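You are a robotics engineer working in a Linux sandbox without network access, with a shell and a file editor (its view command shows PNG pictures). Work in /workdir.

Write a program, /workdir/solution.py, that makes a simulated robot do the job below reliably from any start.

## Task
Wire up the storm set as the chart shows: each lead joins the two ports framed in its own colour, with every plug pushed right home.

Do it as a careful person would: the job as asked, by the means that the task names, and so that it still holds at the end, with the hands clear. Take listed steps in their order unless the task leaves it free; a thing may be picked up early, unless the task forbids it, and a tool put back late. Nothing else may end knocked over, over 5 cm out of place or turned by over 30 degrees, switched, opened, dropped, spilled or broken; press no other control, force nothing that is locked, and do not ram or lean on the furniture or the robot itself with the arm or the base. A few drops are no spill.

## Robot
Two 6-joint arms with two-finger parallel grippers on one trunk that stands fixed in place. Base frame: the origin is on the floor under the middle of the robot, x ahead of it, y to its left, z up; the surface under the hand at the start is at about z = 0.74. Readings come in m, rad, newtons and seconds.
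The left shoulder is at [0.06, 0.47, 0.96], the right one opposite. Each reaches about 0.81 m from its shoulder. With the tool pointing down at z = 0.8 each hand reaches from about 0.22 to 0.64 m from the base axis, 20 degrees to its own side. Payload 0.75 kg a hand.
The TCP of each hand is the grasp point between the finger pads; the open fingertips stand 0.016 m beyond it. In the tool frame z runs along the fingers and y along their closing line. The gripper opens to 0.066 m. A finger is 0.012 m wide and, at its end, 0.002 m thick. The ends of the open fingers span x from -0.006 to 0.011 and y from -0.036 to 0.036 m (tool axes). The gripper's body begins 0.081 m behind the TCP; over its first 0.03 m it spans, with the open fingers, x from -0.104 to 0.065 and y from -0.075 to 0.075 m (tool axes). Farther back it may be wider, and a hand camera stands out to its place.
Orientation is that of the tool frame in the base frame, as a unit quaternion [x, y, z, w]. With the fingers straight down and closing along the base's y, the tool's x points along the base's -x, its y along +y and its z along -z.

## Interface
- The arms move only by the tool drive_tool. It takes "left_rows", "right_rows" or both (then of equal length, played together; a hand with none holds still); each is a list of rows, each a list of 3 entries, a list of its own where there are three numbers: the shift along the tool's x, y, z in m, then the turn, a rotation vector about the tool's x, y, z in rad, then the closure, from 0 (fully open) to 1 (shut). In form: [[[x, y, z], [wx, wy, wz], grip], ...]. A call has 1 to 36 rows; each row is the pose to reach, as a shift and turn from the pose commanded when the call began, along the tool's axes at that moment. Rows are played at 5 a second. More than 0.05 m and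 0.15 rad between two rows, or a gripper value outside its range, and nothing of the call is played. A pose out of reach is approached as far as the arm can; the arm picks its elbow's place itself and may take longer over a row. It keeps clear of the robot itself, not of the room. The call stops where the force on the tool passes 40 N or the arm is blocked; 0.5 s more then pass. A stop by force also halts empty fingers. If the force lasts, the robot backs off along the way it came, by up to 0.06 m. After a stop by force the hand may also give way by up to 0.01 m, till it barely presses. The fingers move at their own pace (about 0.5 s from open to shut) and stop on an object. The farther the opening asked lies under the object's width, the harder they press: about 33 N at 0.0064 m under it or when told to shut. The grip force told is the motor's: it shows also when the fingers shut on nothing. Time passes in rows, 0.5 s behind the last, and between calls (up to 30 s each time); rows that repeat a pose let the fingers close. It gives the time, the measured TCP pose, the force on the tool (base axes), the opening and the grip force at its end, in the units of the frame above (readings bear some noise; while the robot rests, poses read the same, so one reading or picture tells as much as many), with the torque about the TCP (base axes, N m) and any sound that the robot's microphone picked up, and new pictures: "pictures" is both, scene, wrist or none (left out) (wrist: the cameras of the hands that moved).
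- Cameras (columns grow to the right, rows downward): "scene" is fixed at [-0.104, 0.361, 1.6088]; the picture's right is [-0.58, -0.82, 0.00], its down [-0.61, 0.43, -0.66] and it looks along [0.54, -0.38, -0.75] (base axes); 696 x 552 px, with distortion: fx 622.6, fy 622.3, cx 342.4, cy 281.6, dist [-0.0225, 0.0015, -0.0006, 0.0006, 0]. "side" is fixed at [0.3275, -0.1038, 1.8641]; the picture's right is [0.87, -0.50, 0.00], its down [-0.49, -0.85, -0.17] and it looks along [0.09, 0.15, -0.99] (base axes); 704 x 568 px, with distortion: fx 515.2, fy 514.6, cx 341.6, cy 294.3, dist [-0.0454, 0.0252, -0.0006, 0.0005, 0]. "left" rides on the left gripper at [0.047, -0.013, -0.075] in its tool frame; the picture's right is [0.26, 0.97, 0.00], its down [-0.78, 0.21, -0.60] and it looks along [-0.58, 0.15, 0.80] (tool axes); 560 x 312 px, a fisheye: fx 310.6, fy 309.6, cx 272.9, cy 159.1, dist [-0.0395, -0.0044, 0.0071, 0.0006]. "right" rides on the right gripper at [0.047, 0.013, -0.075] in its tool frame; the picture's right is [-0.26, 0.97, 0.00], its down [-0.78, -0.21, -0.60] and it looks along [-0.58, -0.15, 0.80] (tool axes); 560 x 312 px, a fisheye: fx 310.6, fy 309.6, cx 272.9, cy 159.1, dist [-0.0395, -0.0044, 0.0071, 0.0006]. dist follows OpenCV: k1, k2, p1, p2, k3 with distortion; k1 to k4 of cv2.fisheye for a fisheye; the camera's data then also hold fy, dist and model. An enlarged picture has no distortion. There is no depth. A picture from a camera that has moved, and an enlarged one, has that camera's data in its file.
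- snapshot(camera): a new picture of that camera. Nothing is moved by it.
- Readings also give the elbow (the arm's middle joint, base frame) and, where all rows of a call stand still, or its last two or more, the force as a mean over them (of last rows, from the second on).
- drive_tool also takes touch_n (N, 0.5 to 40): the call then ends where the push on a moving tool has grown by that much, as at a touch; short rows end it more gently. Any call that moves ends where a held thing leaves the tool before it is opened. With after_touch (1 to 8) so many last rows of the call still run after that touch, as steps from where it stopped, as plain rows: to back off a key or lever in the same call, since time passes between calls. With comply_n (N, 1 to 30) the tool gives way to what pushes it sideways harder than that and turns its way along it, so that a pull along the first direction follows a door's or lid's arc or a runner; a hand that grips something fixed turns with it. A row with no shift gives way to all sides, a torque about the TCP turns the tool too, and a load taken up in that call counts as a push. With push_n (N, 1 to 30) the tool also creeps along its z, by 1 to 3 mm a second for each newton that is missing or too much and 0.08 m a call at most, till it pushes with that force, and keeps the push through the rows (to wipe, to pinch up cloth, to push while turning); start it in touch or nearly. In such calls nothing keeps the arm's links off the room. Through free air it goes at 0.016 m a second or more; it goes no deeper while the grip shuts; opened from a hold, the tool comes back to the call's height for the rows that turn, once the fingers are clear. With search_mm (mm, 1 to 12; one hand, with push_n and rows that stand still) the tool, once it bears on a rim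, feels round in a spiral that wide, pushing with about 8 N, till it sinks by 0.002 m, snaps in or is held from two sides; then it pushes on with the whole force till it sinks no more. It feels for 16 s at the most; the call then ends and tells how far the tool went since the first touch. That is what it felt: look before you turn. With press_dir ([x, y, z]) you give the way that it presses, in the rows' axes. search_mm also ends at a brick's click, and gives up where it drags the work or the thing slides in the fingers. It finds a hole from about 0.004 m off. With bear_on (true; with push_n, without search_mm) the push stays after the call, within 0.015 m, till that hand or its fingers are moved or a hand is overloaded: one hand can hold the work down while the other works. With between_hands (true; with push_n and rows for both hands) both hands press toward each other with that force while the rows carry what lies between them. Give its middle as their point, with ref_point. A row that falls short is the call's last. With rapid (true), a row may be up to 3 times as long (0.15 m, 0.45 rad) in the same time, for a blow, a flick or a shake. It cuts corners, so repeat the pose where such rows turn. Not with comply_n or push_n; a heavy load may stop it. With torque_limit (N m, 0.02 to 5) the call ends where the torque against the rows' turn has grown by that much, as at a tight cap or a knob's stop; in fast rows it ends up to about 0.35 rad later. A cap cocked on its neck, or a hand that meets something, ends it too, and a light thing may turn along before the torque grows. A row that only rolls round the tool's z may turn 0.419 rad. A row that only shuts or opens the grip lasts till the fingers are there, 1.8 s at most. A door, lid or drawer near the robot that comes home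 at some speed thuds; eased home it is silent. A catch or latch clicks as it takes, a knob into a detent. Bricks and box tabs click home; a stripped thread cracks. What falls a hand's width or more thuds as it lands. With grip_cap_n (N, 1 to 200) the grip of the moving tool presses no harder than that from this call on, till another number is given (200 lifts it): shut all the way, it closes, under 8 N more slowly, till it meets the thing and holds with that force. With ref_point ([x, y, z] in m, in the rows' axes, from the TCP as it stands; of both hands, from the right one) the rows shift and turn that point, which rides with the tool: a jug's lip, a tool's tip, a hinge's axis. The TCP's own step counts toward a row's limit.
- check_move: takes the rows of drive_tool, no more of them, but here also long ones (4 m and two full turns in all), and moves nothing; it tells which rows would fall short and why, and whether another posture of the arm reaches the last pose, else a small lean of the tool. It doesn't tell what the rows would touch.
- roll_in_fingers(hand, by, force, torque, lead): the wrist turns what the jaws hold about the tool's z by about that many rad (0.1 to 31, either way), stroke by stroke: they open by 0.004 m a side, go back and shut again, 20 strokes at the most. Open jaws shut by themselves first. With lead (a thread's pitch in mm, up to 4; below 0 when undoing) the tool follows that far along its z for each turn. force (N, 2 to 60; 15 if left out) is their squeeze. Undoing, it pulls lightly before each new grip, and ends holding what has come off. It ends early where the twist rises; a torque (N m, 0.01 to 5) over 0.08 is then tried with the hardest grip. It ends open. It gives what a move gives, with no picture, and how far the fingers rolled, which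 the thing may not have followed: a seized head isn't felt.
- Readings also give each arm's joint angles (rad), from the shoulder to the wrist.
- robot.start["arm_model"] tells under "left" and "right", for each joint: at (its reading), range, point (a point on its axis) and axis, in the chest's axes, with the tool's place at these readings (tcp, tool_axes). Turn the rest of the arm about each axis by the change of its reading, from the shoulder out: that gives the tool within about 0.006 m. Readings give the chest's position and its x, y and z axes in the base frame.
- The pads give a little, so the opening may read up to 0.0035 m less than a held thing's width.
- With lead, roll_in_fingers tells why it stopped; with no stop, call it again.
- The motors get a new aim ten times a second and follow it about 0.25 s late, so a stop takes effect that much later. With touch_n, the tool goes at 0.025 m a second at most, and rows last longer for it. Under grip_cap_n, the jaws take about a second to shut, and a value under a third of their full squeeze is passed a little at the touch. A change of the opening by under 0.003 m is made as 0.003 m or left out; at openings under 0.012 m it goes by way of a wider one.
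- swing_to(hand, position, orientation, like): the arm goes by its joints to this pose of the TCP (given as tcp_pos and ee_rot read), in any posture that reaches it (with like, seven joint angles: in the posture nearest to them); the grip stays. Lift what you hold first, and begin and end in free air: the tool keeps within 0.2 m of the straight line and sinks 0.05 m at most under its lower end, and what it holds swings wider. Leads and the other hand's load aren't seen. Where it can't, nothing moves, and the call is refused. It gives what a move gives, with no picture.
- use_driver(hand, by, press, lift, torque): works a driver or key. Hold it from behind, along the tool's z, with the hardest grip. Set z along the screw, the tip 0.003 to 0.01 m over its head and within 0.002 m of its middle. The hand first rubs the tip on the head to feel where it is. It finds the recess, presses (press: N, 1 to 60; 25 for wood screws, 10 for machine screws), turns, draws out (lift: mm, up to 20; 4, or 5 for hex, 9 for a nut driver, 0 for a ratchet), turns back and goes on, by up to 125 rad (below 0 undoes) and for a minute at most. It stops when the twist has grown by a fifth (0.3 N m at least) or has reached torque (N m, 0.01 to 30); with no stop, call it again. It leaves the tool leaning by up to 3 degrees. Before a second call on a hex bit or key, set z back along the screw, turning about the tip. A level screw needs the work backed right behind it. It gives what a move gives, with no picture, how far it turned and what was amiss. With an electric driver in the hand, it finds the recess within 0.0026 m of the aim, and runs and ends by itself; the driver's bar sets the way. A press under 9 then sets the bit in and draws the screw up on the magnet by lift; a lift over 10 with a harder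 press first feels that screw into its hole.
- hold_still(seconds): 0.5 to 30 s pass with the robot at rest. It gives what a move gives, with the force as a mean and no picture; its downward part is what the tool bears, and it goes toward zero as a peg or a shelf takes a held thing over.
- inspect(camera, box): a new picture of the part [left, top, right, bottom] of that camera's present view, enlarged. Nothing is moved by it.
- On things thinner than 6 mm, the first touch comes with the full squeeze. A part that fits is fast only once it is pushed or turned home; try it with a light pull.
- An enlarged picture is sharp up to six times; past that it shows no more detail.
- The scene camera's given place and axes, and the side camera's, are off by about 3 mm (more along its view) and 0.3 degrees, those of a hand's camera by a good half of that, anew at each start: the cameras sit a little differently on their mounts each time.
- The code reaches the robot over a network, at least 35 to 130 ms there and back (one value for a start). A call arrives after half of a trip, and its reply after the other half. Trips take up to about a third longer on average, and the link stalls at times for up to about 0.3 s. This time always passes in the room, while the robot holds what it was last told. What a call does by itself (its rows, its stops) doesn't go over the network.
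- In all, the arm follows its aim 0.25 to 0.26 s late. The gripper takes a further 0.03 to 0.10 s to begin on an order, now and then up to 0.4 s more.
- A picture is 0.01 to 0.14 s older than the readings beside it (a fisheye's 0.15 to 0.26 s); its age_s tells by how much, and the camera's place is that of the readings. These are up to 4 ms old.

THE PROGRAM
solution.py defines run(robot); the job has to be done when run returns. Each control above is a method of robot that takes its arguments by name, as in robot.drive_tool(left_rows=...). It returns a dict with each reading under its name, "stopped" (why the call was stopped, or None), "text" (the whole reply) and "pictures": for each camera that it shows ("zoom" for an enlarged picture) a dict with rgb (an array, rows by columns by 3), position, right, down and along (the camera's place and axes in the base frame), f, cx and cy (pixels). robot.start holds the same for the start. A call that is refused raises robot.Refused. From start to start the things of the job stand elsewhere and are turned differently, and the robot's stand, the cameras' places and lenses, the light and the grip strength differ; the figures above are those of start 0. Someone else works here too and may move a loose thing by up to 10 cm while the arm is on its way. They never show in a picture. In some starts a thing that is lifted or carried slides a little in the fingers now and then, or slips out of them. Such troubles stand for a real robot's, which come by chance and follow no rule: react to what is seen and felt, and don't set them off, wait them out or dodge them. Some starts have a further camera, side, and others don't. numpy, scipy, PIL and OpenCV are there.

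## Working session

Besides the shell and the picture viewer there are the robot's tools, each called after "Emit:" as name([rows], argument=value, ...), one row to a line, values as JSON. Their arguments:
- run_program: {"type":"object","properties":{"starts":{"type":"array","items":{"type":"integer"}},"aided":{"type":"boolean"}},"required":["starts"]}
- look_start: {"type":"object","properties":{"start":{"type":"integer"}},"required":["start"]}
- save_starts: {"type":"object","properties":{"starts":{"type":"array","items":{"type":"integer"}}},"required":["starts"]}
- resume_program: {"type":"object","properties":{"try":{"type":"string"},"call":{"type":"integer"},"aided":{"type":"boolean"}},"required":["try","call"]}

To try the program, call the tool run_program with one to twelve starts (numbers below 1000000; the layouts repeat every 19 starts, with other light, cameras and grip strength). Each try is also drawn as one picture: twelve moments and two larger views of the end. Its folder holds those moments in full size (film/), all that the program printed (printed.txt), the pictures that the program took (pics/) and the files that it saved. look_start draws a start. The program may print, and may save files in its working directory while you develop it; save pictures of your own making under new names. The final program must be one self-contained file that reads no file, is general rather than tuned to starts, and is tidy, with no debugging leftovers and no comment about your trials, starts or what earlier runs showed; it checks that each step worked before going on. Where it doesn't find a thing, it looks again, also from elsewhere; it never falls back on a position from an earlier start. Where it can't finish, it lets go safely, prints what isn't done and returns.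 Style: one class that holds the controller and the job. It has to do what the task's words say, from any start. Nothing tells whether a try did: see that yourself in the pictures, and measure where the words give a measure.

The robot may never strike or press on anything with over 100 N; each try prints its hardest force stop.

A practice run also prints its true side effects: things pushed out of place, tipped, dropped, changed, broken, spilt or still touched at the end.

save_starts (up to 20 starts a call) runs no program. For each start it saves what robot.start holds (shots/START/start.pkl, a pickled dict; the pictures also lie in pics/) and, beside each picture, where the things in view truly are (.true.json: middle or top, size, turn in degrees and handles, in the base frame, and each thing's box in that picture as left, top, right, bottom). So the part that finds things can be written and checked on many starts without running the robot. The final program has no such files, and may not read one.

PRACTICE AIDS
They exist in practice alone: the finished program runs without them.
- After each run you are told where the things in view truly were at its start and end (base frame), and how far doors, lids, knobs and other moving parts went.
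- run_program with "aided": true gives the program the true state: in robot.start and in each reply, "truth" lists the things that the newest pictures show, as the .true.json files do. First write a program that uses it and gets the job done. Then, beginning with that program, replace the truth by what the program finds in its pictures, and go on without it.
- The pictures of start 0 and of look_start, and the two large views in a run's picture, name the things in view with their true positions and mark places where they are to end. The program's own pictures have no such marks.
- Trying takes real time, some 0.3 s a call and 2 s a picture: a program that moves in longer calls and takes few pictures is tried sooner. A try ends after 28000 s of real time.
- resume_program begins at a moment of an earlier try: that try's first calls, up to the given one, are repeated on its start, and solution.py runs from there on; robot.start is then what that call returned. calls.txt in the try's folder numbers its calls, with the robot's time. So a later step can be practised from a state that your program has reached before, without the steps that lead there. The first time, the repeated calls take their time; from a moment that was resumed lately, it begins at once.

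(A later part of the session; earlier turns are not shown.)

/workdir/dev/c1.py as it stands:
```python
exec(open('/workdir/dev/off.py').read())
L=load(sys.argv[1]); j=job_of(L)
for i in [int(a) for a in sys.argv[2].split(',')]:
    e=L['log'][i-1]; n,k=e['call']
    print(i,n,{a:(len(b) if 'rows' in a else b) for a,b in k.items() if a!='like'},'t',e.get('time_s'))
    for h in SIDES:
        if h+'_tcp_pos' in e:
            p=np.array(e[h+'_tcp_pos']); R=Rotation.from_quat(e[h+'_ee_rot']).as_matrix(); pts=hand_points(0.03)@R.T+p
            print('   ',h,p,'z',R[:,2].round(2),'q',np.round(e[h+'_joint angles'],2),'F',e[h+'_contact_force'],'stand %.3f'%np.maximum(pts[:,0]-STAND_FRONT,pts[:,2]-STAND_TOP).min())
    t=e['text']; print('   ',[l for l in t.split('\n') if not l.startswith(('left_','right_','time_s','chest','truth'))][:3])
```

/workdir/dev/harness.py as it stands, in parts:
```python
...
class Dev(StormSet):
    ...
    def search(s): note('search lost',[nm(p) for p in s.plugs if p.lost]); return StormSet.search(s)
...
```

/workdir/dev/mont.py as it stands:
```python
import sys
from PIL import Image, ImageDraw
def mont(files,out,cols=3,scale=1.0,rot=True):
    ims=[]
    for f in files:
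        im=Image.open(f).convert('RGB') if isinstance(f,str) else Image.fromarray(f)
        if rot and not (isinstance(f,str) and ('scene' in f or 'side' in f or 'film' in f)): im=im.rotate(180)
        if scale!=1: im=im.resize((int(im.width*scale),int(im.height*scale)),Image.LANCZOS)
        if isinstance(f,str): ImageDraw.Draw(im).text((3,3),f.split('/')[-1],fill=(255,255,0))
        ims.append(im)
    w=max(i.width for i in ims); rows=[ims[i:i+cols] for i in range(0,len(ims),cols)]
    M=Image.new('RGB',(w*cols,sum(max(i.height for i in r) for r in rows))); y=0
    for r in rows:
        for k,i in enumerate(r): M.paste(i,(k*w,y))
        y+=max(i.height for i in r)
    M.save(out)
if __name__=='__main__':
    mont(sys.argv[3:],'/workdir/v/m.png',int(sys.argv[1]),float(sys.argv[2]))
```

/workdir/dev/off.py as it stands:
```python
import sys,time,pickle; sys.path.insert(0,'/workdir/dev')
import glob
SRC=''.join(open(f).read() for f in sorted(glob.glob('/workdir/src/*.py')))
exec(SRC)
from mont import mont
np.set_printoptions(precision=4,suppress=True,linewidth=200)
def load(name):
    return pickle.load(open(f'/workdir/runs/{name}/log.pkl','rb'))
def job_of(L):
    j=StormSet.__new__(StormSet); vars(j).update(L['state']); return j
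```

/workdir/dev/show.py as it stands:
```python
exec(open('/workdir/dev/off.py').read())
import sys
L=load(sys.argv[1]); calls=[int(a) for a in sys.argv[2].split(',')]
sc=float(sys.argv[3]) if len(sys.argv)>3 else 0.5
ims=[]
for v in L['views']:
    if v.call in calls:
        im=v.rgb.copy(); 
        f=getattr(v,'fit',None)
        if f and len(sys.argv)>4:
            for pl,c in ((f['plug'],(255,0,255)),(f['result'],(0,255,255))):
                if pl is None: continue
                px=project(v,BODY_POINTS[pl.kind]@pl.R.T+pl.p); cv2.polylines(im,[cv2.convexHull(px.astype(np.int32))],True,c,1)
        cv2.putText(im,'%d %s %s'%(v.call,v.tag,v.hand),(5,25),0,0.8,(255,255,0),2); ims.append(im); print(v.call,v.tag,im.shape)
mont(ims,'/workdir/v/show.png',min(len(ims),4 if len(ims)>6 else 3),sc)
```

```bash
cd /workdir && cat > dev/hist.py <<'EOF'
import pickle,sys,glob,numpy as np
exec(open('/workdir/dev/off.py').read())
L=load(sys.argv[1]); j=job_of(L)
hist={}
for i,e in enumerate(L['log']):
    for t in e.get('truth') or []:
        if 'plug' in t['name'] and abs(t['centre'][2]-0.78)<0.004:
            port=min((p for p in j.ports if p.colour==t['name'].split()[0]),key=lambda p:abs(p.p[1]-t['centre'][1]))
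            if abs(port.p[1]-t['centre'][1])<0.012: hist.setdefault(id(port),[]).append((i+1,t))
for port in sorted(j.ports,key=lambda p:-p.p[1]):
    out=[];last=None
    for c,t in hist.get(id(port),[]):
        s='%.0f/%d/%d'%(t['centre'][0]*1e3,abs(t['yaw'])-90,t['tilt']-90)
        if s!=last: out.append('%d:%s'%(c,s))
        last=s
    print(port.colour[0]+port.kind[0],' '.join(out))
print([(i+1,e['heard']) for i,e in enumerate(L['log']) if e.get('heard')])
EOF
python3 dev/hist.py 014_start6; python3 dev/hist.py 014_start2; python3 dev/hist.py 014_start16
```

```text
yr 114:480/-1/4 116:490/0/-1 118:494/0/-1 119:497/0/-1 120:501/0/-1 121:503/0/-1 122:505/1/-1 123:506/0/-1 124:510/0/-1 125:511/0/0 290:511/-1/0
yr 337:481/0/0 339:493/0/-1 341:496/1/-1 342:498/0/-1 343:500/1/-1 344:502/0/0 345:504/1/-1 346:506/0/-1 347:511/0/0
rr 361:483/-1/0 363:492/0/-1 365:495/0/0 366:498/0/0 367:500/0/0 368:503/0/0 369:506/0/0 370:510/0/0
rr 304:480/-1/3 384:483/-1/0 386:491/0/0 388:494/0/0 389:498/0/0 390:501/0/0 391:502/0/0 392:505/0/0 393:508/0/0 394:511/0/0
wf 68:493/-1/0 70:497/0/0 71:499/0/0 72:502/0/-2 73:502/0/-1 74:504/0/-1 75:504/0/0 76:504/0/1 77:482/0/2 79:493/0/1 81:496/0/0 82:499/0/0 83:501/0/0 84:502/-1/0 85:505/-1/1 86:509/0/0 88:509/-1/0 135:509/-2/0 136:509/-4/0 138:510/-7/0 142:509/-5/0 215:509/-5/1
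bf 168:485/-1/1 170:492/0/0 172:494/0/0 173:499/0/-1 174:502/0/0 176:505/-1/-1 177:509/-1/0 240:509/-2/0 268:509/-3/0
gf 193:482/1/0 195:492/0/0 197:495/0/-1 198:499/0/-1 199:501/0/-1 200:502/0/-1 202:509/0/-1 240:509/0/0 263:509/-2/0
wr 216:484/1/0 218:493/0/-1 220:496/-1/-1 221:499/0/-1 222:502/-1/-1 223:503/-1/-1 224:506/-1/-1 225:511/-1/-1 243:511/0/-1
br 239:354/89/0 241:483/0/0 243:493/0/-1 245:496/0/-1 246:497/0/-1 247:501/0/-1 248:503/0/-2 249:506/0/-1 250:509/0/-2 251:510/0/-1
gr 264:481/-1/-1 266:491/0/-1 268:495/-1/-1 269:498/-1/-1 270:500/-1/-1 271:502/-1/-2 272:505/-1/-2 273:506/-1/-2 274:511/-1/-2 276:511/0/-1
[(86, 'snap'), (124, 'snap'), (177, 'snap'), (202, 'snap'), (225, 'snap'), (250, 'snap'), (274, 'snap'), (347, 'snap'), (370, 'snap'), (394, 'snap')]
yr 270:481/0/2 272:492/0/0 274:495/0/0 275:497/0/0 276:500/0/0 277:503/0/0 278:504/1/-1 279:506/0/-1 280:511/0/0
yr 294:481/0/4 309:393/24/3 311:483/0/3 340:482/0/2 342:492/0/0 344:495/1/-1 345:498/1/-1 346:501/1/-1 347:503/0/-1 348:505/0/0 349:509/0/0 350:511/0/0 351:511/-1/0 352:511/0/0
rr 247:485/0/1 249:493/0/0 251:496/0/0 252:498/0/0 253:501/0/0 254:503/0/1 255:505/0/2 256:509/0/1 257:510/0/1 258:510/0/2
rr 79:481/0/0 81:492/0/1 83:494/0/0 84:497/0/0 85:501/1/0 86:502/0/0 87:504/1/1 88:506/0/1 89:509/1/0 90:509/0/0 91:509/0/1
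wf 124:344/-72/-1 126:484/-2/-2 128:493/0/0 131:500/0/1 132:502/0/2 133:502/0/1 134:504/0/1 135:506/1/1 137:509/2/1 138:510/2/1 140:510/-1/1
bf 152:483/2/2 154:494/-1/-1 156:495/-1/0 157:499/-1/-1 158:501/-1/-1 159:502/-1/-1 160:505/0/-1 161:510/-1/-1 177:510/0/0 201:510/-1/0
gf 101:418/-89/0 105:494/0/-1 107:496/0/-1 108:499/0/-1 109:502/0/-1 110:503/0/-1 111:505/0/-1 112:510/0/-1 174:510/0/0 223:510/-1/0
wr 177:481/0/-1 179:494/-1/-1 181:496/-1/0 182:500/-1/0 183:502/-1/0 184:503/-1/0 185:505/-1/0 186:506/-1/0 187:511/-1/0
br 199:386/82/1 201:482/2/1 203:491/-1/-1 205:495/-1/-1 206:498/-1/-1 207:500/-1/-1 208:503/0/-1 209:505/-1/-1 210:511/-1/-1 212:511/0/-1
gr 224:480/-1/0 226:491/-1/-1 228:494/-1/-1 229:497/-1/-1 230:502/-1/-2 231:504/0/-2 232:506/0/-2 233:510/-1/-2 234:510/0/-2 235:510/0/-1
[(89, 'snap'), (112, 'snap'), (138, 'snap'), (161, 'snap'), (187, 'snap'), (210, 'snap'), (233, 'snap'), (256, 'snap'), (280, 'snap'), (350, 'snap')]
yr 48:436/-90/-1 50:481/-1/0 52:492/0/-1 54:495/1/0 55:497/0/0 56:500/0/0 57:503/0/0 58:506/0/0 59:509/0/0 60:511/0/0
yr 142:481/-1/2 143:482/-1/2 144:495/1/0 146:494/1/-1 147:496/1/-1 148:501/1/-1 149:503/1/-1 150:506/1/-1 151:508/1/-1 152:509/1/-1 153:509/1/0 154:508/-1/3 161:508/0/3 163:508/-1/0 164:509/-1/0 165:509/-1/1 166:509/-1/2 167:509/-2/3 175:509/-4/5 177:509/-1/0 178:509/-1/1 179:509/-1/2 181:509/-1/3 188:509/-2/4 190:508/0/-1 191:509/-1/1 193:509/0/2 195:508/-1/3 206:508/-2/3 207:508/-4/4 209:508/-3/3 223:508/-2/3
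rr 105:401/-5/-3 224:483/-2/0 226:492/0/0 228:495/0/-1 229:498/0/-1 230:502/0/0 231:503/0/-1 232:506/0/-1 233:509/1/-1
rr 76:484/0/4 107:483/-1/-3 109:495/0/3 111:495/0/0 112:498/1/0 113:501/1/1 114:504/1/1 115:506/1/0 116:511/1/1 141:511/2/0 223:511/0/0 228:511/0/1
wf 413:485/-2/5 437:484/-3/1 439:493/0/0 441:496/1/2 442:499/1/2 443:501/2/2 444:502/2/2 445:504/1/2 446:509/1/2 447:510/1/2 448:510/-1/3 449:510/-2/1 505:510/-1/1
bf 476:483/-1/3 541:329/-58/0 543:483/0/0 545:491/0/-1 547:496/0/-1 548:500/1/0 549:501/0/0 550:502/0/-1 551:504/0/-1 552:508/0/0 553:511/0/-1 554:510/0/-1 555:510/0/0
gf 360:481/0/0 362:492/0/-1 364:495/-1/-1 365:499/-1/0 366:502/0/-1 367:502/-1/0 368:505/-1/-1 369:510/0/-1 370:510/0/0 378:510/0/1 590:510/-2/1 591:510/-3/1
wr 507:482/0/0 509:493/0/-1 511:497/-1/0 512:500/-1/0 513:501/-1/0 514:502/0/1 515:505/0/1 516:506/0/1 517:511/0/1
br 565:423/57/0 567:483/1/0 569:492/0/-1 571:495/0/-1 572:498/-1/-1 573:500/-1/-1 574:503/0/-1 575:505/-1/-1 576:507/-1/-1 577:509/-2/-1 579:509/-1/-1
gr 591:480/0/0 593:490/-1/-1 595:495/-1/-1 596:497/-1/-1 597:501/-1/-1 599:503/-1/0 600:506/-1/0 601:511/-1/0 603:511/0/0
[(60, 'snap'), (116, 'snap'), (233, 'snap'), (369, 'snap'), (446, 'snap'), (517, 'snap'), (553, 'snap'), (577, 'snap'), (601, 'snap')]
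```

```bash
cd /workdir && awk '$1>=76 && $1<=91' runs/014_start6/notes.txt; echo; awk '$1>=172 && $1<=181' runs/014_start6/notes.txt; echo;  awk '$1>=84 && $1<=93' runs/014_start2/notes.txt; echo; awk '$1>=228 && $1<=237' runs/014_start16/notes.txt; echo; awk '$1>=571 && $1<=581' runs/014_start16/notes.txt; echo; awk '$1>=273 && $1<=284' runs/014_start2/notes.txt;  grep -h snap runs/014_start*/notes.txt | awk '{print $5}' | sort | uniq -c
```

```text
 76       steer 6.9 r0 ff7.5 tip [3.8 0.2 -0.7] F [-31.0, 2.7, 7.7] 
 76   NOSNAP
 77       steer -18.0 r0  tip [-18.2 0.9 0.1] F [3.9, -4.1, -3.9] 
 78     grip True [6.7 0.8 18.8] tilt 39.6 yaw 0.7 roll -3.9 q0.83 w [17.1]
 78     port moved [-0.2 0.1 0.0] [0.0 -0.1 -0.1] tip [-18.4 0.6 0.6]
 79       steer -8.0 r0  tip [-8.1 1.1 -0.2] F [-4.7, 4.3, 1.8] 
 80     grip True [6.7 0.8 18.9] tilt 39.2 yaw 0.4 roll -3.7 q0.93 w [17.1]
 80     port moved [0.4 0.2 -0.2] [0.0 0.1 -0.1] tip [-8.4 0.9 -0.0]
 81       steer -5.0 r0  tip [-5.0 0.8 -0.1] F [-3.7, 4.1, 1.6] 
 82       steer -2.0 r0  tip [-1.9 -0.4 -0.2] F [-3.1, 4.7, 1.3] 
 83       steer 1.0 r0  tip [0.0 -0.6 0.2] F [-4.0, 4.1, 1.6] 
 84       steer 4.0 r0 ff0.0 tip [0.9 -1.9 -0.4] F [-13.1, 9.3, 6.1] 
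 85       steer 4.0 r0 ff2.5 tip [3.5 -0.4 -0.5] F [-6.9, -2.5, 0.3] 
 86       steer 6.5 r0 ff5.0 tip [8.3 0.3 -0.1] F [-13.5, -1.7, 0.2] snap
 90   short wf [0.7] n1 [-0.7 0.1 -0.1][-1.0 -0.8 0.5] q0.87 z782.8

172       steer -5.0 r0  tip [-6.7 -0.4 -0.0] F [-4.1, 4.9, 1.2] 
173       steer -2.0 r0  tip [-2.1 0.4 0.0] F [-4.5, 5.1, 0.8] 
174       steer 1.0 r0  tip [0.8 -0.1 -0.1] F [-4.6, 4.2, 3.0] 
175       steer 4.0 r0 ff0.0 tip [1.6 -1.1 -0.3] F [-9.6, 7.3, 4.6] 
176       steer 4.6 r0 ff2.5 tip [4.1 0.1 -0.2] F [-10.7, 2.0, 0.7] 
177       steer 7.1 r0 ff5.0 tip [8.6 0.6 -0.2] F [-13.6, -1.5, 1.1] snap
181   short bf [0.5] n1 [-0.5 0.1 0.0][-1.0 -0.2 0.8] q0.93 z783.2

 84       steer -2.0 r0  tip [-3.0 1.1 -0.1] F [-4.8, 3.1, 2.1] 
 85       steer 1.0 r0  tip [1.3 0.7 -0.7] F [-3.2, 3.4, 2.1] 
 86       steer 4.3 r0 ff0.0 tip [2.4 0.2 -0.4] F [-7.9, 5.0, 4.4] 
 87       steer 5.4 r0 ff2.5 tip [4.4 0.4 -0.4] F [-10.3, 2.3, 2.2] 
 88       steer 7.4 r0 ff5.0 tip [6.4 0.2 -0.2] F [-15.0, -0.1, 2.4] 
 89       steer 9.4 r0 ff7.5 tip [9.8 0.6 -0.1] F [-12.0, -8.3, -2.1] snap
 93   short rr [0.4] n5 [-0.3 0.2 -0.4][-0.2 -0.7 -0.5] q0.90 z782.4

228       steer -5.0 r15  tip [-5.3 -0.2 -0.3] F [-3.4, 2.2, 1.2] 
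229       steer -2.0 r15  tip [-2.4 -0.9 -0.4] F [-3.5, 2.6, 2.2] 
230       steer 1.0 r15  tip [1.4 0.1 -0.0] F [-3.9, 3.0, 2.1] 
231       steer 4.4 r15 ff0.0 tip [3.0 0.3 0.0] F [-8.5, 4.0, 4.6] 
232       steer 6.0 r15 ff2.5 tip [5.5 0.2 0.0] F [-13.8, 3.5, 4.7] 
233       steer 8.5 r15 ff5.0 tip [9.1 0.3 0.0] F [-12.0, -1.1, 0.7] snap
237   short rr [1.1] n5 [-1.1 0.2 0.4][15.2 -0.2 -0.9] q0.69 z781.2

571       steer -5.0 r0  tip [-5.3 -2.3 -1.6] F [-0.6, -0.5, -3.5] 
572       steer -2.0 r0  tip [-2.0 0.2 -0.7] F [-2.9, -1.0, 1.4] 
573       steer 1.0 r0  tip [0.4 -0.5 -0.5] F [-2.6, -2.4, 1.3] 
574       steer 4.0 r0 ff0.0 tip [2.7 -0.0 -0.5] F [-6.1, -3.2, 3.6] 
575       steer 5.7 r0 ff2.5 tip [5.1 -0.1 -0.3] F [-11.9, -2.9, 1.7] 
576       steer 8.1 r0 ff5.0 tip [6.7 -0.2 -0.4] F [-14.8, 1.2, 1.7] 
577       steer 9.7 r0 ff7.5 tip [9.5 -0.5 -0.4] F [-11.8, 6.2, -1.7] snap
581   short br [0.6] n5 [-0.5 -0.2 -0.2][-0.8 0.2 0.9] q0.89 z780.7

273     grip True [4.6 0.3 12.4] tilt 39.5 yaw 0.7 roll -0.3 q0.90 w [12.9]
273     port moved [-0.1 -0.0 -0.1] [0.0 -0.0 -0.1] tip [-7.3 0.1 -0.6]
274       steer -5.0 r15  tip [-4.7 -0.0 0.5] F [-4.9, 1.8, 2.3] 
275       steer -2.0 r15  tip [-2.5 -0.8 -0.3] F [-4.0, 1.4, 2.9] 
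276       steer 1.0 r15  tip [0.8 -0.7 0.1] F [-3.4, 2.0, 1.6] 
277       steer 4.0 r15 ff0.0 tip [3.6 0.2 -0.4] F [-7.4, 1.6, 4.0] 
278       steer 6.6 r15 ff2.5 tip [5.0 0.4 -0.5] F [-13.3, 0.1, 6.4] 
279       steer 8.0 r15 ff5.0 tip [7.0 0.3 -0.6] F [-16.2, -0.9, 4.0] 
280       steer 10.0 r15 ff7.5 tip [11.4 0.3 -0.4] F [-12.3, -3.8, 1.0] snap
284   short yr [1.4] n5 [1.4 0.3 -0.7][15.1 -0.3 -0.2] q0.84 z782.4
      1 ff10.0
      2 ff12.5
     53 ff5.0
     64 ff7.5
```

```bash
cd /workdir && awk '$1>=119 && $1<=158' runs/014_start16/notes.txt | cut -c1-170; python3 dev/show.py 014_start16 $(seq -s, 128 158) 0.45
```

```text
120   short rr [0.6] n5 [0.5 0.3 0.1][-0.8 -0.8 -0.8] q0.88 z781.1
120 search lost ['rr']
134 HANDLE yr  t169 d172 y212 yaw-98 port303 try1 f0  
134   take left t42 r0 b0 l0 c0.45 
136     close n1 [1.9 -2.1 5.2][0.3 -0.7 0.2] q0.90 z746.2
138     at grasp, tool miss [1.3 -0.2 -1.0] F [-5.3, 5.4, 7.8]
139     width [12.9] F [-3.2, 3.7, 6.8] want grip [3.2 0.0 13.8]
140     lifted [12.9]  
142       steer -18.0 r15  tip [-19.5 -2.2 -1.9] F [-3.2, 1.5, 2.7] 
143     grip True [1.6 0.3 12.6] tilt 40.3 yaw 1.3 roll 0.2 q0.81 w [12.9]
143     port moved [0.5 -0.1 -0.4] [-0.0 -0.2 -0.4] tip [-19.6 -2.1 1.4]
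144       steer -8.0 r15  tip [-6.3 -0.4 -0.7] F [-3.2, 1.5, 0.6] 
145     grip True [1.2 0.3 13.1] tilt 39.4 yaw 1.1 roll 0.3 q0.70 w [12.9]
145     port moved [0.1 0.0 0.1] [0.0 -0.0 -0.1] tip [-5.8 -0.6 -0.6]
146       steer -5.0 r15  tip [-6.2 0.5 -0.4] F [-0.1, 0.7, -3.1] 
147       steer -2.0 r15  tip [-4.1 0.1 -0.6] F [-3.3, 1.9, 2.9] 
148       steer 1.0 r15  tip [1.0 -0.2 -0.1] F [-3.7, 1.5, 1.1] 
149       steer 4.0 r15 ff0.0 tip [3.2 0.1 0.3] F [-9.5, 3.4, 4.7] 
150       steer 6.2 r15 ff2.5 tip [5.6 0.1 0.0] F [-15.2, 3.1, 4.5] 
151       steer 8.6 r15 ff5.0 tip [7.7 0.3 0.0] F [-19.6, 0.5, 4.0] 
152       steer 10.7 r15 ff7.5 tip [8.7 0.6 -0.4] F [-30.4, 1.5, 8.0] 
152   NOSNAP
156   short yr [2.8] n5 [-2.8 -0.0 -0.9][14.8 -3.8 0.8] q0.89 z780.2
156 AGAIN yr [2.8]
156   take left t42 r15 b0 l0 c0.40 
158     close n1 [0.3 0.1 -1.0][14.3 -3.8 0.5] q0.77 z780.2
128 sweep (560, 560, 3)
129 sweep (560, 560, 3)
131 sweep (560, 560, 3)
132 sweep (560, 560, 3)
134 step (560, 560, 3)
136 look_closely (560, 560, 3)
143 sight (560, 560, 3)
145 sight (560, 560, 3)
156 check_port (560, 560, 3)
158 look_closely (560, 560, 3)
```

View /workdir/v/show.png

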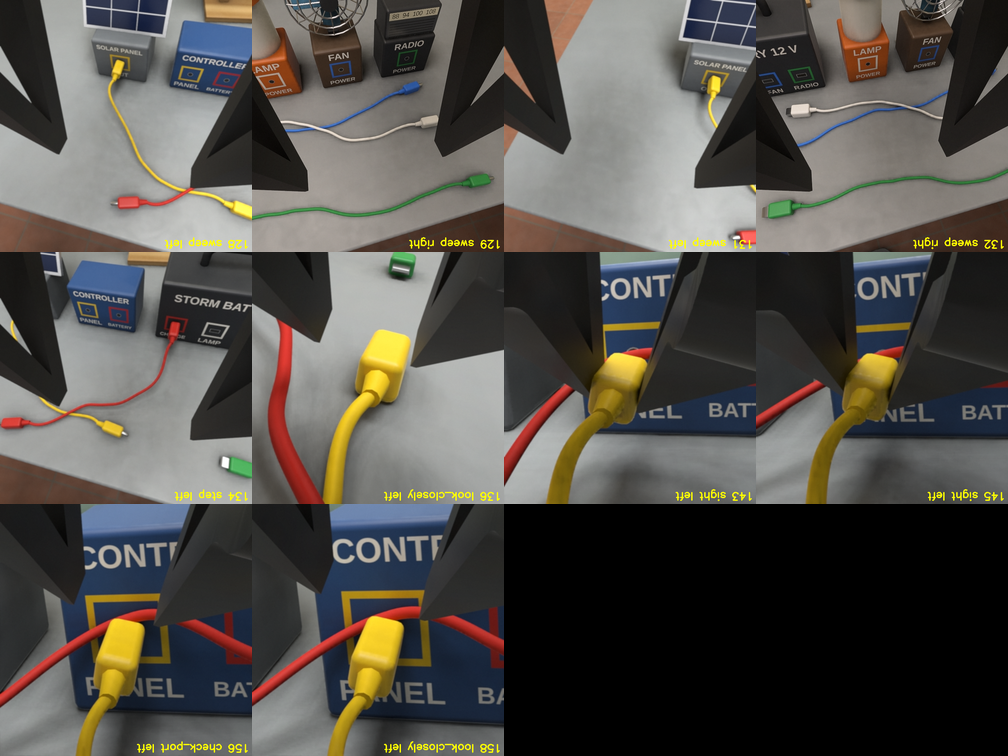

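```bash
cd /workdir && awk '$1>=237 && $1<=436' runs/014_start16/notes.txt | grep -v "steer\|at grasp\|port moved" | cut -c1-200; python3 dev/c1.py 014_start16 323,324,325,326,327,328,329,330,420,421,422,423 | cut -c1-420
```

```text
237   short rr [1.1] n5 [-1.1 0.2 0.4][15.2 -0.2 -0.9] q0.69 z781.2
239 HANDLE bf for wf t308 d100 y48 yaw101 port46 try0 f0  
239   take left t0 r0 b0 l0 c0.04 
241     close n1 [-0.5 2.2 3.9][0.4 0.2 -0.7] q0.96 z748.3
244     width [17.1] F [-6.1, 6.0, 1.2] want grip [4.8 -0.0 10.5]
245     lifted [17.1]  
246     grip True [3.4 0.1 12.9] tilt -0.9 yaw -1.7 roll -0.5 q0.74 w [17.1]
246   lay at d138 y26 yaw23 c1.44
253 HANDLE wf  t331 d41 y12 yaw72 port96 try0 f0  
253   take right t15 r-24 b0 l0 c0.65 NECK
255     close n1 [-0.4 2.2 1.0][0.1 0.6 0.6] q0.89 z747.8
260     width [5.7] F [-3.7, -4.9, 2.4] want grip [-19.6 -0.0 18.8]
261     lifted [5.7]  
262   lay at d126 y-12 yaw13 c2.01
269 HANDLE wf  t356 d128 y5 yaw55 port96 try1 f0  
269   take left t0 r-6 b0 l0 c0.03 
271     close n1 [-1.6 0.6 2.2][0.2 1.3 0.5] q0.96 z748.9
274     width [17.1] F [-4.4, 7.3, 2.3] want grip [4.8 -0.0 11.3]
275     lifted [16.8]  
276     grip True [4.6 0.1 15.6] tilt 11.7 yaw 1.7 roll 0.3 q0.51 w [16.8]
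276   lay at d126 y6 yaw10 c1.15
283 HANDLE bf  t376 d153 y65 yaw79 port46 try1 f0  
283   take left t30 r18 b1 l0 c0.64 
285     close n1 [-1.2 0.1 4.2][0.0 -0.3 0.3] q0.76 z748.3
290     width [19.2] F [3.7, -1.3, 8.4] want grip [2.6 0.0 15.9]
291     lifted [17.1]  
292     grip True [2.2 0.3 18.0] tilt -149.9 yaw -0.5 roll -3.5 q0.71 w [17.1]
292   lay at d210 y83 yaw65 c1.81
299 HANDLE wf  t402 d107 y45 yaw55 port96 try2 f0  
299   take left t42 r-22 b0 l0 c0.84 
301     close n1 [-0.1 2.1 -0.3][0.1 -2.6 0.6] q0.86 z748.3
306     width [16.8] F [0.9, -4.3, -1.0] want grip [4.9 -0.0 15.8]
307     lifted [16.8]  
310     grip True [3.2 0.0 10.1] tilt 31.8 yaw 0.9 roll -0.4 q0.88 w [16.8]
311   lay at d126 y-6 yaw1 c0.59
318 HANDLE bf  t430 d206 y93 yaw81 port46 try2 f0  
318   take left t42 r-8 b0 l0 c1.30 
320     close n1 [-1.1 1.8 6.4][0.1 -0.8 -0.2] q0.88 z747.8
323     width [17.4] F [2.0, -8.8, 0.8] want grip [3.9 0.0 14.6]
324       STOP stopped in row 5 (left hand): the held thing left the tool; the commanded pose is now the measured one
324 SETBACK stopped in row 5 (left hand): the held thing left the tool; the commanded pose is now the measured one ['lift', 'move', 'move', 'follow', 'play', 'take_in']
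329       REACH nd out of reach, approached as far as the arm can: row 16 (row 16: the arm is stretched; short by 0.013 m and 0.052 rad)
329 SETBACK a pose was out of reach ['go_over', 'bring', 'travel', 'follow', 'play', 'take_in']
335 HANDLE wf  t455 d121 y-2 yaw-4 port96 try3 f1  
335   take left t42 r0 b0 l0 c0.00 
337     close n1 [-1.7 1.2 5.5][-0.1 -10.2 1.3] q0.71 z750.3
340     width [16.8] F [-3.0, 4.3, 1.3] want grip [3.2 -0.0 13.8]
341     lifted [16.8]  
344     grip True [1.6 0.4 12.1] tilt 33.5 yaw 1.6 roll -0.0 q0.84 w [16.8]
345   lay at d114 y-4 yaw1 c0.55
352 HANDLE gf  t480 d181 y45 yaw86 port-4 try0 f0  
352   take right t42 r8 b0 l0 c0.23 
354     close n1 [1.8 1.5 3.7][0.2 -0.7 0.2] q0.89 z746.9
357     width [16.8] F [-3.3, -4.5, 2.7] want grip [3.9 0.0 14.6]
358     lifted [16.8]  
361     grip True [5.4 0.2 12.3] tilt 42.0 yaw -0.2 roll -0.5 q0.86 w [16.8]
363     grip True [5.4 0.0 12.4] tilt 41.8 yaw -0.3 roll -0.7 q0.90 w [16.8]
373   short gf [0.4] n1 [0.1 -0.4 -0.2][0.9 -0.5 0.3] q0.86 z779.7
375 HANDLE wf  t512 d43 y57 yaw34 port96 try4 f2  
375   DRAG right t15 r-6 at [-42.4 -48.9 13.0] by [-65.8 -23.9 0.0] c0.98
379     width [2.4] F [-1.5, -1.3, 0.8] want grip [4.6 -0.0 15.1]
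387 HANDLE wf  t531 d118 y38 yaw50 port96 try5 f0  
387   take left t42 r-22 b0 l0 c0.58 
389     close n1 [1.7 1.0 -3.2][0.1 -0.6 -0.3] q0.86 z748.2
394     width [20.4] F [1.1, -3.4, 0.5] want grip [4.9 0.0 15.8]
395     lifted [20.4] ASKEW 
396     grip False [4.9 0.0 15.8] tilt 42.0 yaw -0.0 roll -0.0  w [20.4]
396   lay at d138 y-16 yaw4 c0.62
403 HANDLE wf  t555 d147 y23 yaw54 port96 try6 f0  
403   take left t42 r-22 b0 l0 c0.97 
405     close n13 [-1.7 1.5 5.1][0.4 -15.3 3.0] q0.80 z751.4
410     width [17.1] F [-1.2, 2.1, -1.0] want grip [4.9 -0.0 15.8]
411     lifted [17.1]  
414     grip True [2.8 0.4 14.4] tilt 37.1 yaw 1.9 roll -1.3 q0.80 w [17.1]
415   lay at d102 y-5 yaw1 c0.59
423 SETBACK an arm did not get where it was sent ['wrapped', 'step', 'go_over', 'bring', 'travel']
427 HANDLE wf  t592 d48 y81 yaw4 port96 try7 f1  
427   take left t42 r0 b0 l0 c0.00 
429     close n1 [-9.7 -4.6 4.7][-0.2 -0.7 -0.2] q0.79 z748.1
432     width [17.1] F [-3.8, 4.2, 2.1] want grip [3.2 -0.0 13.8]
433     lifted [17.1]  
323 drive_tool {'left_rows': 2} t 437.8
    left [0.315  0.0833 0.7629] z [ 0.24  0.65 -0.72] q [ 1.19  1.08  0.    0.98 -0.49  1.68  2.79] F [2.0, -8.8, 0.8] stand 0.043
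    right [ 0.3209 -0.4301  0.9452] z [-0.16  0.   -0.99] q [ 0.14 -0.13  0.    2.12  0.02  1.31  0.15] F [-0.7, -0.4, -0.6] stand 0.132
    ["left joints allow a turn about the tool's z of: [5.76, -0.175]"]
324 drive_tool {'left_rows': 6} t 439.7
    left [0.305  0.0529 0.7974] z [ 0.24  0.65 -0.72] q [ 1.23  1.12  0.    0.78 -0.48  1.84  2.74] F [-1.1, 1.0, -1.4] stand 0.034
    right [ 0.3209 -0.4301  0.9452] z [-0.16  0.   -0.99] q [ 0.14 -0.13  0.    2.12  0.02  1.31  0.15] F [0.6, -0.9, -1.0] stand 0.132
    ["left joints allow a turn about the tool's z of: [5.76, -0.175]", 'stopped in row 5 (left hand): the held thing left the tool; the commanded pose is now the measured one']
325 drive_tool {'left_rows': 1} t 440.4
    left [0.306  0.0519 0.7985] z [ 0.25  0.64 -0.73] q [ 1.23  1.12  0.    0.77 -0.48  1.84  2.73] F [0.0, -1.2, -2.6] stand 0.034
    right [ 0.3209 -0.4301  0.9453] z [-0.16  0.   -0.99] q [ 0.14 -0.13  0.    2.12  0.02  1.31  0.15] F [1.4, -0.4, -0.3] stand 0.132
    ["left joints allow a turn about the tool's z of: [5.76, -0.175]"]
326 drive_tool {'left_rows': 1} t 441.4
    left [0.3073 0.0497 0.8012] z [ 0.25  0.63 -0.73] q [ 1.23  1.11  0.    0.77 -0.49  1.84  2.73] F [1.6, -6.5, -1.7] stand 0.035
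    right [ 0.3209 -0.4301  0.9453] z [-0.16  0.   -0.99] q [ 0.14 -0.13  0.    2.12  0.02  1.31  0.15] F [-0.1, -0.1, 0.5] stand 0.132
    ["left joints allow a turn about the tool's z of: [5.76, -0.175]"]
327 drive_tool {'left_rows': 2} t 442.6
    left [0.3074 0.0499 0.8011] z [ 0.25  0.63 -0.73] q [ 1.23  1.11  0.    0.77 -0.49  1.84  2.73] F [2.2, -10.4, -2.7] stand 0.035
    right [ 0.3209 -0.4301  0.9453] z [-0.16  0.   -0.99] q [ 0.14 -0.13  0.    2.12  0.02  1.31  0.15] F [0.2, 0.2, -0.5] stand 0.132
    ["left joints allow a turn about the tool's z of: [5.76, -0.175]"]
328 drive_tool {'left_rows': 6} t 444.4
    left [0.2949 0.0202 0.8449] z [ 0.26  0.62 -0.74] q [ 1.26  1.22  0.    0.4  -0.51  2.06  2.65] F [-2.3, 8.9, 1.0] stand 0.034
    right [ 0.3209 -0.4301  0.9453] z [-0.16  0.   -0.99] q [ 0.14 -0.13  0.    2.12  0.02  1.31  0.15] F [1.0, 0.2, -0.2] stand 0.132
    ["left joints allow a turn about the tool's z of: [5.585, -0.349]"]
329 drive_tool {'left_rows': 20, 'right_rows': 20} t 448.3
    left [0.3265 0.3669 0.9302] z [-0.24  0.18 -0.95] q [ 0.42  0.06  0.    1.98 -0.07  1.4   0.52] F [4.4, -0.6, -0.4] stand 0.138
    right [0.3224 0.0144 0.9327] z [-0.2  -0.07 -0.98] q [1.02 1.07 0.   0.24 0.15 1.99 1.09] F [-1.0, -3.2, 0.0] stand 0.133
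    ['right hand out of reach, approached as far as the arm can: row 16 (row 16: the arm is stretched; short by 0.013 m and 0.052 rad)', "left joints allow a turn about the tool's z of: [3.491, -2.443]", "right joints allow a turn about the tool's z of: [1.92, -4.014]"]
330 drive_tool {'left_rows': 8, 'right_rows': 8} t 450.5
    left [0.3279 0.4291 0.951 ] z [-0.13  0.02 -0.99] q [ 0.15 -0.13  0.    2.1   0.    1.31  0.17] F [4.1, 0.1, -0.2] stand 0.138
    right [0.3232 0.0247 0.9252] z [-0.17 -0.03 -0.99] q [1.03 1.01 0.   0.38 0.14 1.86 1.09] F [-1.0, -2.1, -2.4] stand 0.131
    ["left joints allow a turn about the tool's z of: [3.142, -2.793]", "right joints allow a turn about the tool's z of: [1.92, -4.014]"]
420 drive_tool {'left_rows': 6} t 581.9
    left [ 0.3877 -0.0053  0.8   ] z [ 0.62 -0.03 -0.78] q [ 1.16  0.83  0.    1.32 -0.83  0.86  1.69] F [2.9, -6.8, -2.0] stand 0.092
    right [ 0.3209 -0.428   0.9429] z [-0.17 -0.   -0.99] q [ 0.14 -0.12  0.    2.12  0.02  1.31  0.16] F [2.0, -1.0, -1.2] stand 0.132
    ["left joints allow a turn about the tool's z of: [4.712, -1.222]"]
421 drive_tool {'left_rows': 18, 'right_rows': 18} t 586.2
    left [0.3307 0.4281 0.9439] z [-0.15  0.03 -0.99] q [ 0.16 -0.09  0.    2.09 -0.01  1.3   0.18] F [3.1, -1.1, -0.8] stand 0.141
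    right [0.3259 0.0201 0.927 ] z [-0.18 -0.03 -0.98] q [1.02 1.03 0.   0.34 0.14 1.9  1.08] F [3.6, 6.7, 1.1] stand 0.135
    ["left joints allow a turn about the tool's z of: [3.142, -2.793]", "right joints allow a turn about the tool's z of: [1.92, -4.014]"]
422 swing_to {'hand': 'right', 'position': [0.3242923016217595, 0.019144410754065894, 0.9521621847714252], 'orientation': [0.00836287021120152, 0.9965890915193449, -0.01042483152936232, -0.08143443960672692]} t 587.1
    left [0.3306 0.4282 0.9439] z [-0.15  0.03 -0.99] q [ 0.16 -0.09  0.    2.09 -0.01  1.3   0.18] F [3.5, -0.2, -0.7] stand 0.141
    right [0.3246 0.0184 0.9383] z [-0.17 -0.04 -0.98] q [1.03 1.04 0.   0.29 0.14 1.94 1.09] F [0.0, -1.4, 0.1] stand 0.136
    []
423 drive_tool {'right_rows': 3} t 588.2
    left [0.3304 0.4282 0.9439] z [-0.15  0.03 -0.99] q [ 0.16 -0.09  0.    2.09 -0.01  1.3   0.18] F [4.4, -0.7, -0.6] stand 0.141
    right [0.3254 0.0207 0.924 ] z [-0.18 -0.05 -0.98] q [1.03 1.06 0.   0.29 0.14 1.92 1.09] F [3.0, 4.5, -0.5] stand 0.134
    ["right joints allow a turn about the tool's z of: [1.92, -4.014]"]
```

```bash
cd /workdir && cat > dev/spring.py <<'EOF'
import glob,re,sys
for d in sorted(sum([glob.glob('/workdir/runs/%s_start*'%r) for r in sys.argv[1:]],[])):
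    laid={}; cur=None; out=[]; direct=False; tilts=[]
    for l in open(d+'/notes.txt'):
        w=l.split()
        if len(w)<2: continue
        if w[1]=='HANDLE':
            cur=w[2]; m=re.search(r'd(-?\d+) y(-?\d+) yaw(-?\d+) port(-?\d+)',l); v=list(map(int,m.groups())); key=(cur,v[3])
            if key in laid:
                a=laid.pop(key); dy=(v[2]-a[2]+180)%360-180
                out.append('%s%s'%(cur,'(%d,%d,%d°)'%(v[0]-a[0],v[1]-a[1],dy) if abs(dy)>15 or abs(v[0]-a[0])+abs(v[1]-a[1])>30 else '.'))
        elif w[1]=='take': direct=int(w[3][1:])>40
        elif w[1]=='lay':
            m=re.search(r'd(-?\d+) y(-?\d+) yaw(-?\d+)',l); laid[key]=list(map(int,m.groups()))
            if direct: out.append('[D%s %s]'%(w[0],tilts[-1]))
        elif w[1]=='grip': tilts.append(l.split('tilt')[1].split()[0])
    print(d.split('/')[-1],' '.join(out))
EOF
python3 dev/spring.py 013 014; sed -n 1,40p dev/maps.py
```

```text
013_start0 yr. bf(0,40,67°) wf(-2,7,42°) bf(22,52,71°) bf(8,12,24°) wf(8,19,43°) wf. [D316 39.4] gf(15,31,35°)
013_start1 yr. wf.
013_start10 wf(0,14,22°) rr(11,35,13°) yr(6,-25,5°)
013_start11 wf(0,17,33°) rr. yr. rr(21,36,-8°) br. [D429 39.3] br. br.
013_start13 wf(4,6,16°) bf. yr(14,-76,4°)
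013_start17 [D113 39.1] rr. bf(0,13,32°) wr. wr(-19,-10,-57°) bf(1,31,68°) bf. bf. bf(4,10,-25°) bf(-2,-6,27°) wf(-2,-4,-17°)
013_start2 wf(-1,14,39°) rr. gf(-2,0,18°) [D144 37.2] gf(-5,2,27°) [D213 40.3] gf. [D246 39.7] gf(-4,-7,18°) [D311 42.8] [D334 38.2] bf. gf(-4,0,27°)
013_start3 wf(9,7,25°) bf. [D173 39.9] gf. [D308 39.3] rr.
013_start4 yr(-73,-78,-168°) yr. bf. wr.
013_start5 wf. [D126 33.1] bf. gf. [D341 38.4] rr(28,44,-1°) yr(12,27,-29°)
013_start6 wf(3,18,36°) yr. bf(-10,22,25°) bf. yr. rr.
013_start7 wf. yr. br(1,-2,17°) yr.
014_start11 bf. rr. gf. wf(81,3,44°) [D173 42.0] wf(-16,7,-27°) gf. yr. rr(22,39,-7°)
014_start12 yr.
014_start14 wf(11,32,59°) wf(0,21,39°) bf(7,13,34°) bf. [D230 38.2] br(1,0,-24°) yr(11,-11,-20°)
014_start15 yr. wf(-4,7,17°) yr. rr(17,42,-14°)
014_start16 [D78 38.2] rr. yr(-1,3,-19°) rr. wf(2,17,42°) bf(15,39,56°) wf(-19,39,45°) [D311 31.8] bf(-4,10,16°) wf. [D345 33.5] wf(-71,61,33°) [D396 42.0] wf(9,39,50°) [D415 37.1] wf(-54,86,3°) bf. [D478 38.7] wr. bf(5,29,51°)
014_start17 [D113 39.5] rr. wf. bf(4,18,18°) br.
014_start18 
014_start2 rr. wf(1,12,41°) [D296 37.2] yr(7,-17,-39°) [D313 38.1] yr(1,-3,-30°)
014_start4 yr(8,6,30°) wf. bf.
014_start6 wf(6,13,35°) yr. bf(10,18,43°) bf(8,23,43°) [D306 38.3] yr. rr. rr(28,-101,-92°)
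014_start8 wf. bf(2,7,17°) bf. yr. rr(4,28,23°)
014_start9 wf(15,35,57°) wf(-3,10,19°) [D161 31.5] gf. rr(0,2,31°)
exec(open('/workdir/dev/off.py').read())
import os
PAL=np.array([[240,210,0],[230,30,30],[255,255,255],[40,90,255],[20,190,60],[110,110,110],[40,40,40],[0,0,0]],np.uint8)
def draw(j,name):
    im=PAL[j.labels][::-1,::-1].copy()
    def px(p): i,k=map_cells(j.grid,np.array(p)); return (int(im.shape[1]-1-k),int(im.shape[0]-1-i))
    for p in j.ports: cv2.circle(im,px(p.p+0.012*X),7,PAL[COLOURS.index(p.colour)].tolist(),-1 if p.filled else 2)
    for p in j.plugs: cv2.line(im,px(p.p),px(p.p+0.03*p.R[:,0]),(255,0,255),1)
    cv2.putText(im,name,(5,20),0,0.7,(255,255,0),2)
    top=px([j.row.p[0]+0.03,0,0])[1]
    return im[max(top,0):top+200]
if __name__=='__main__':
    ims=[]
    for r in sys.argv[1:]:
        L=load(r); j=job_of(L); j.plugs=[]; j.spans={}
        for p in j.ports: p.filled=False
        j.start_map([j.placed(v) for v in L['views'] if v.tag in('sweep','<listcomp>')][:8]); im=draw(j,r); cv2.putText(im,r[4:],(5,20),0,0.7,(255,255,0),2); ims.append(im)
    mont(ims,'/workdir/v/maps.png',2,0.8,rot=False)
```

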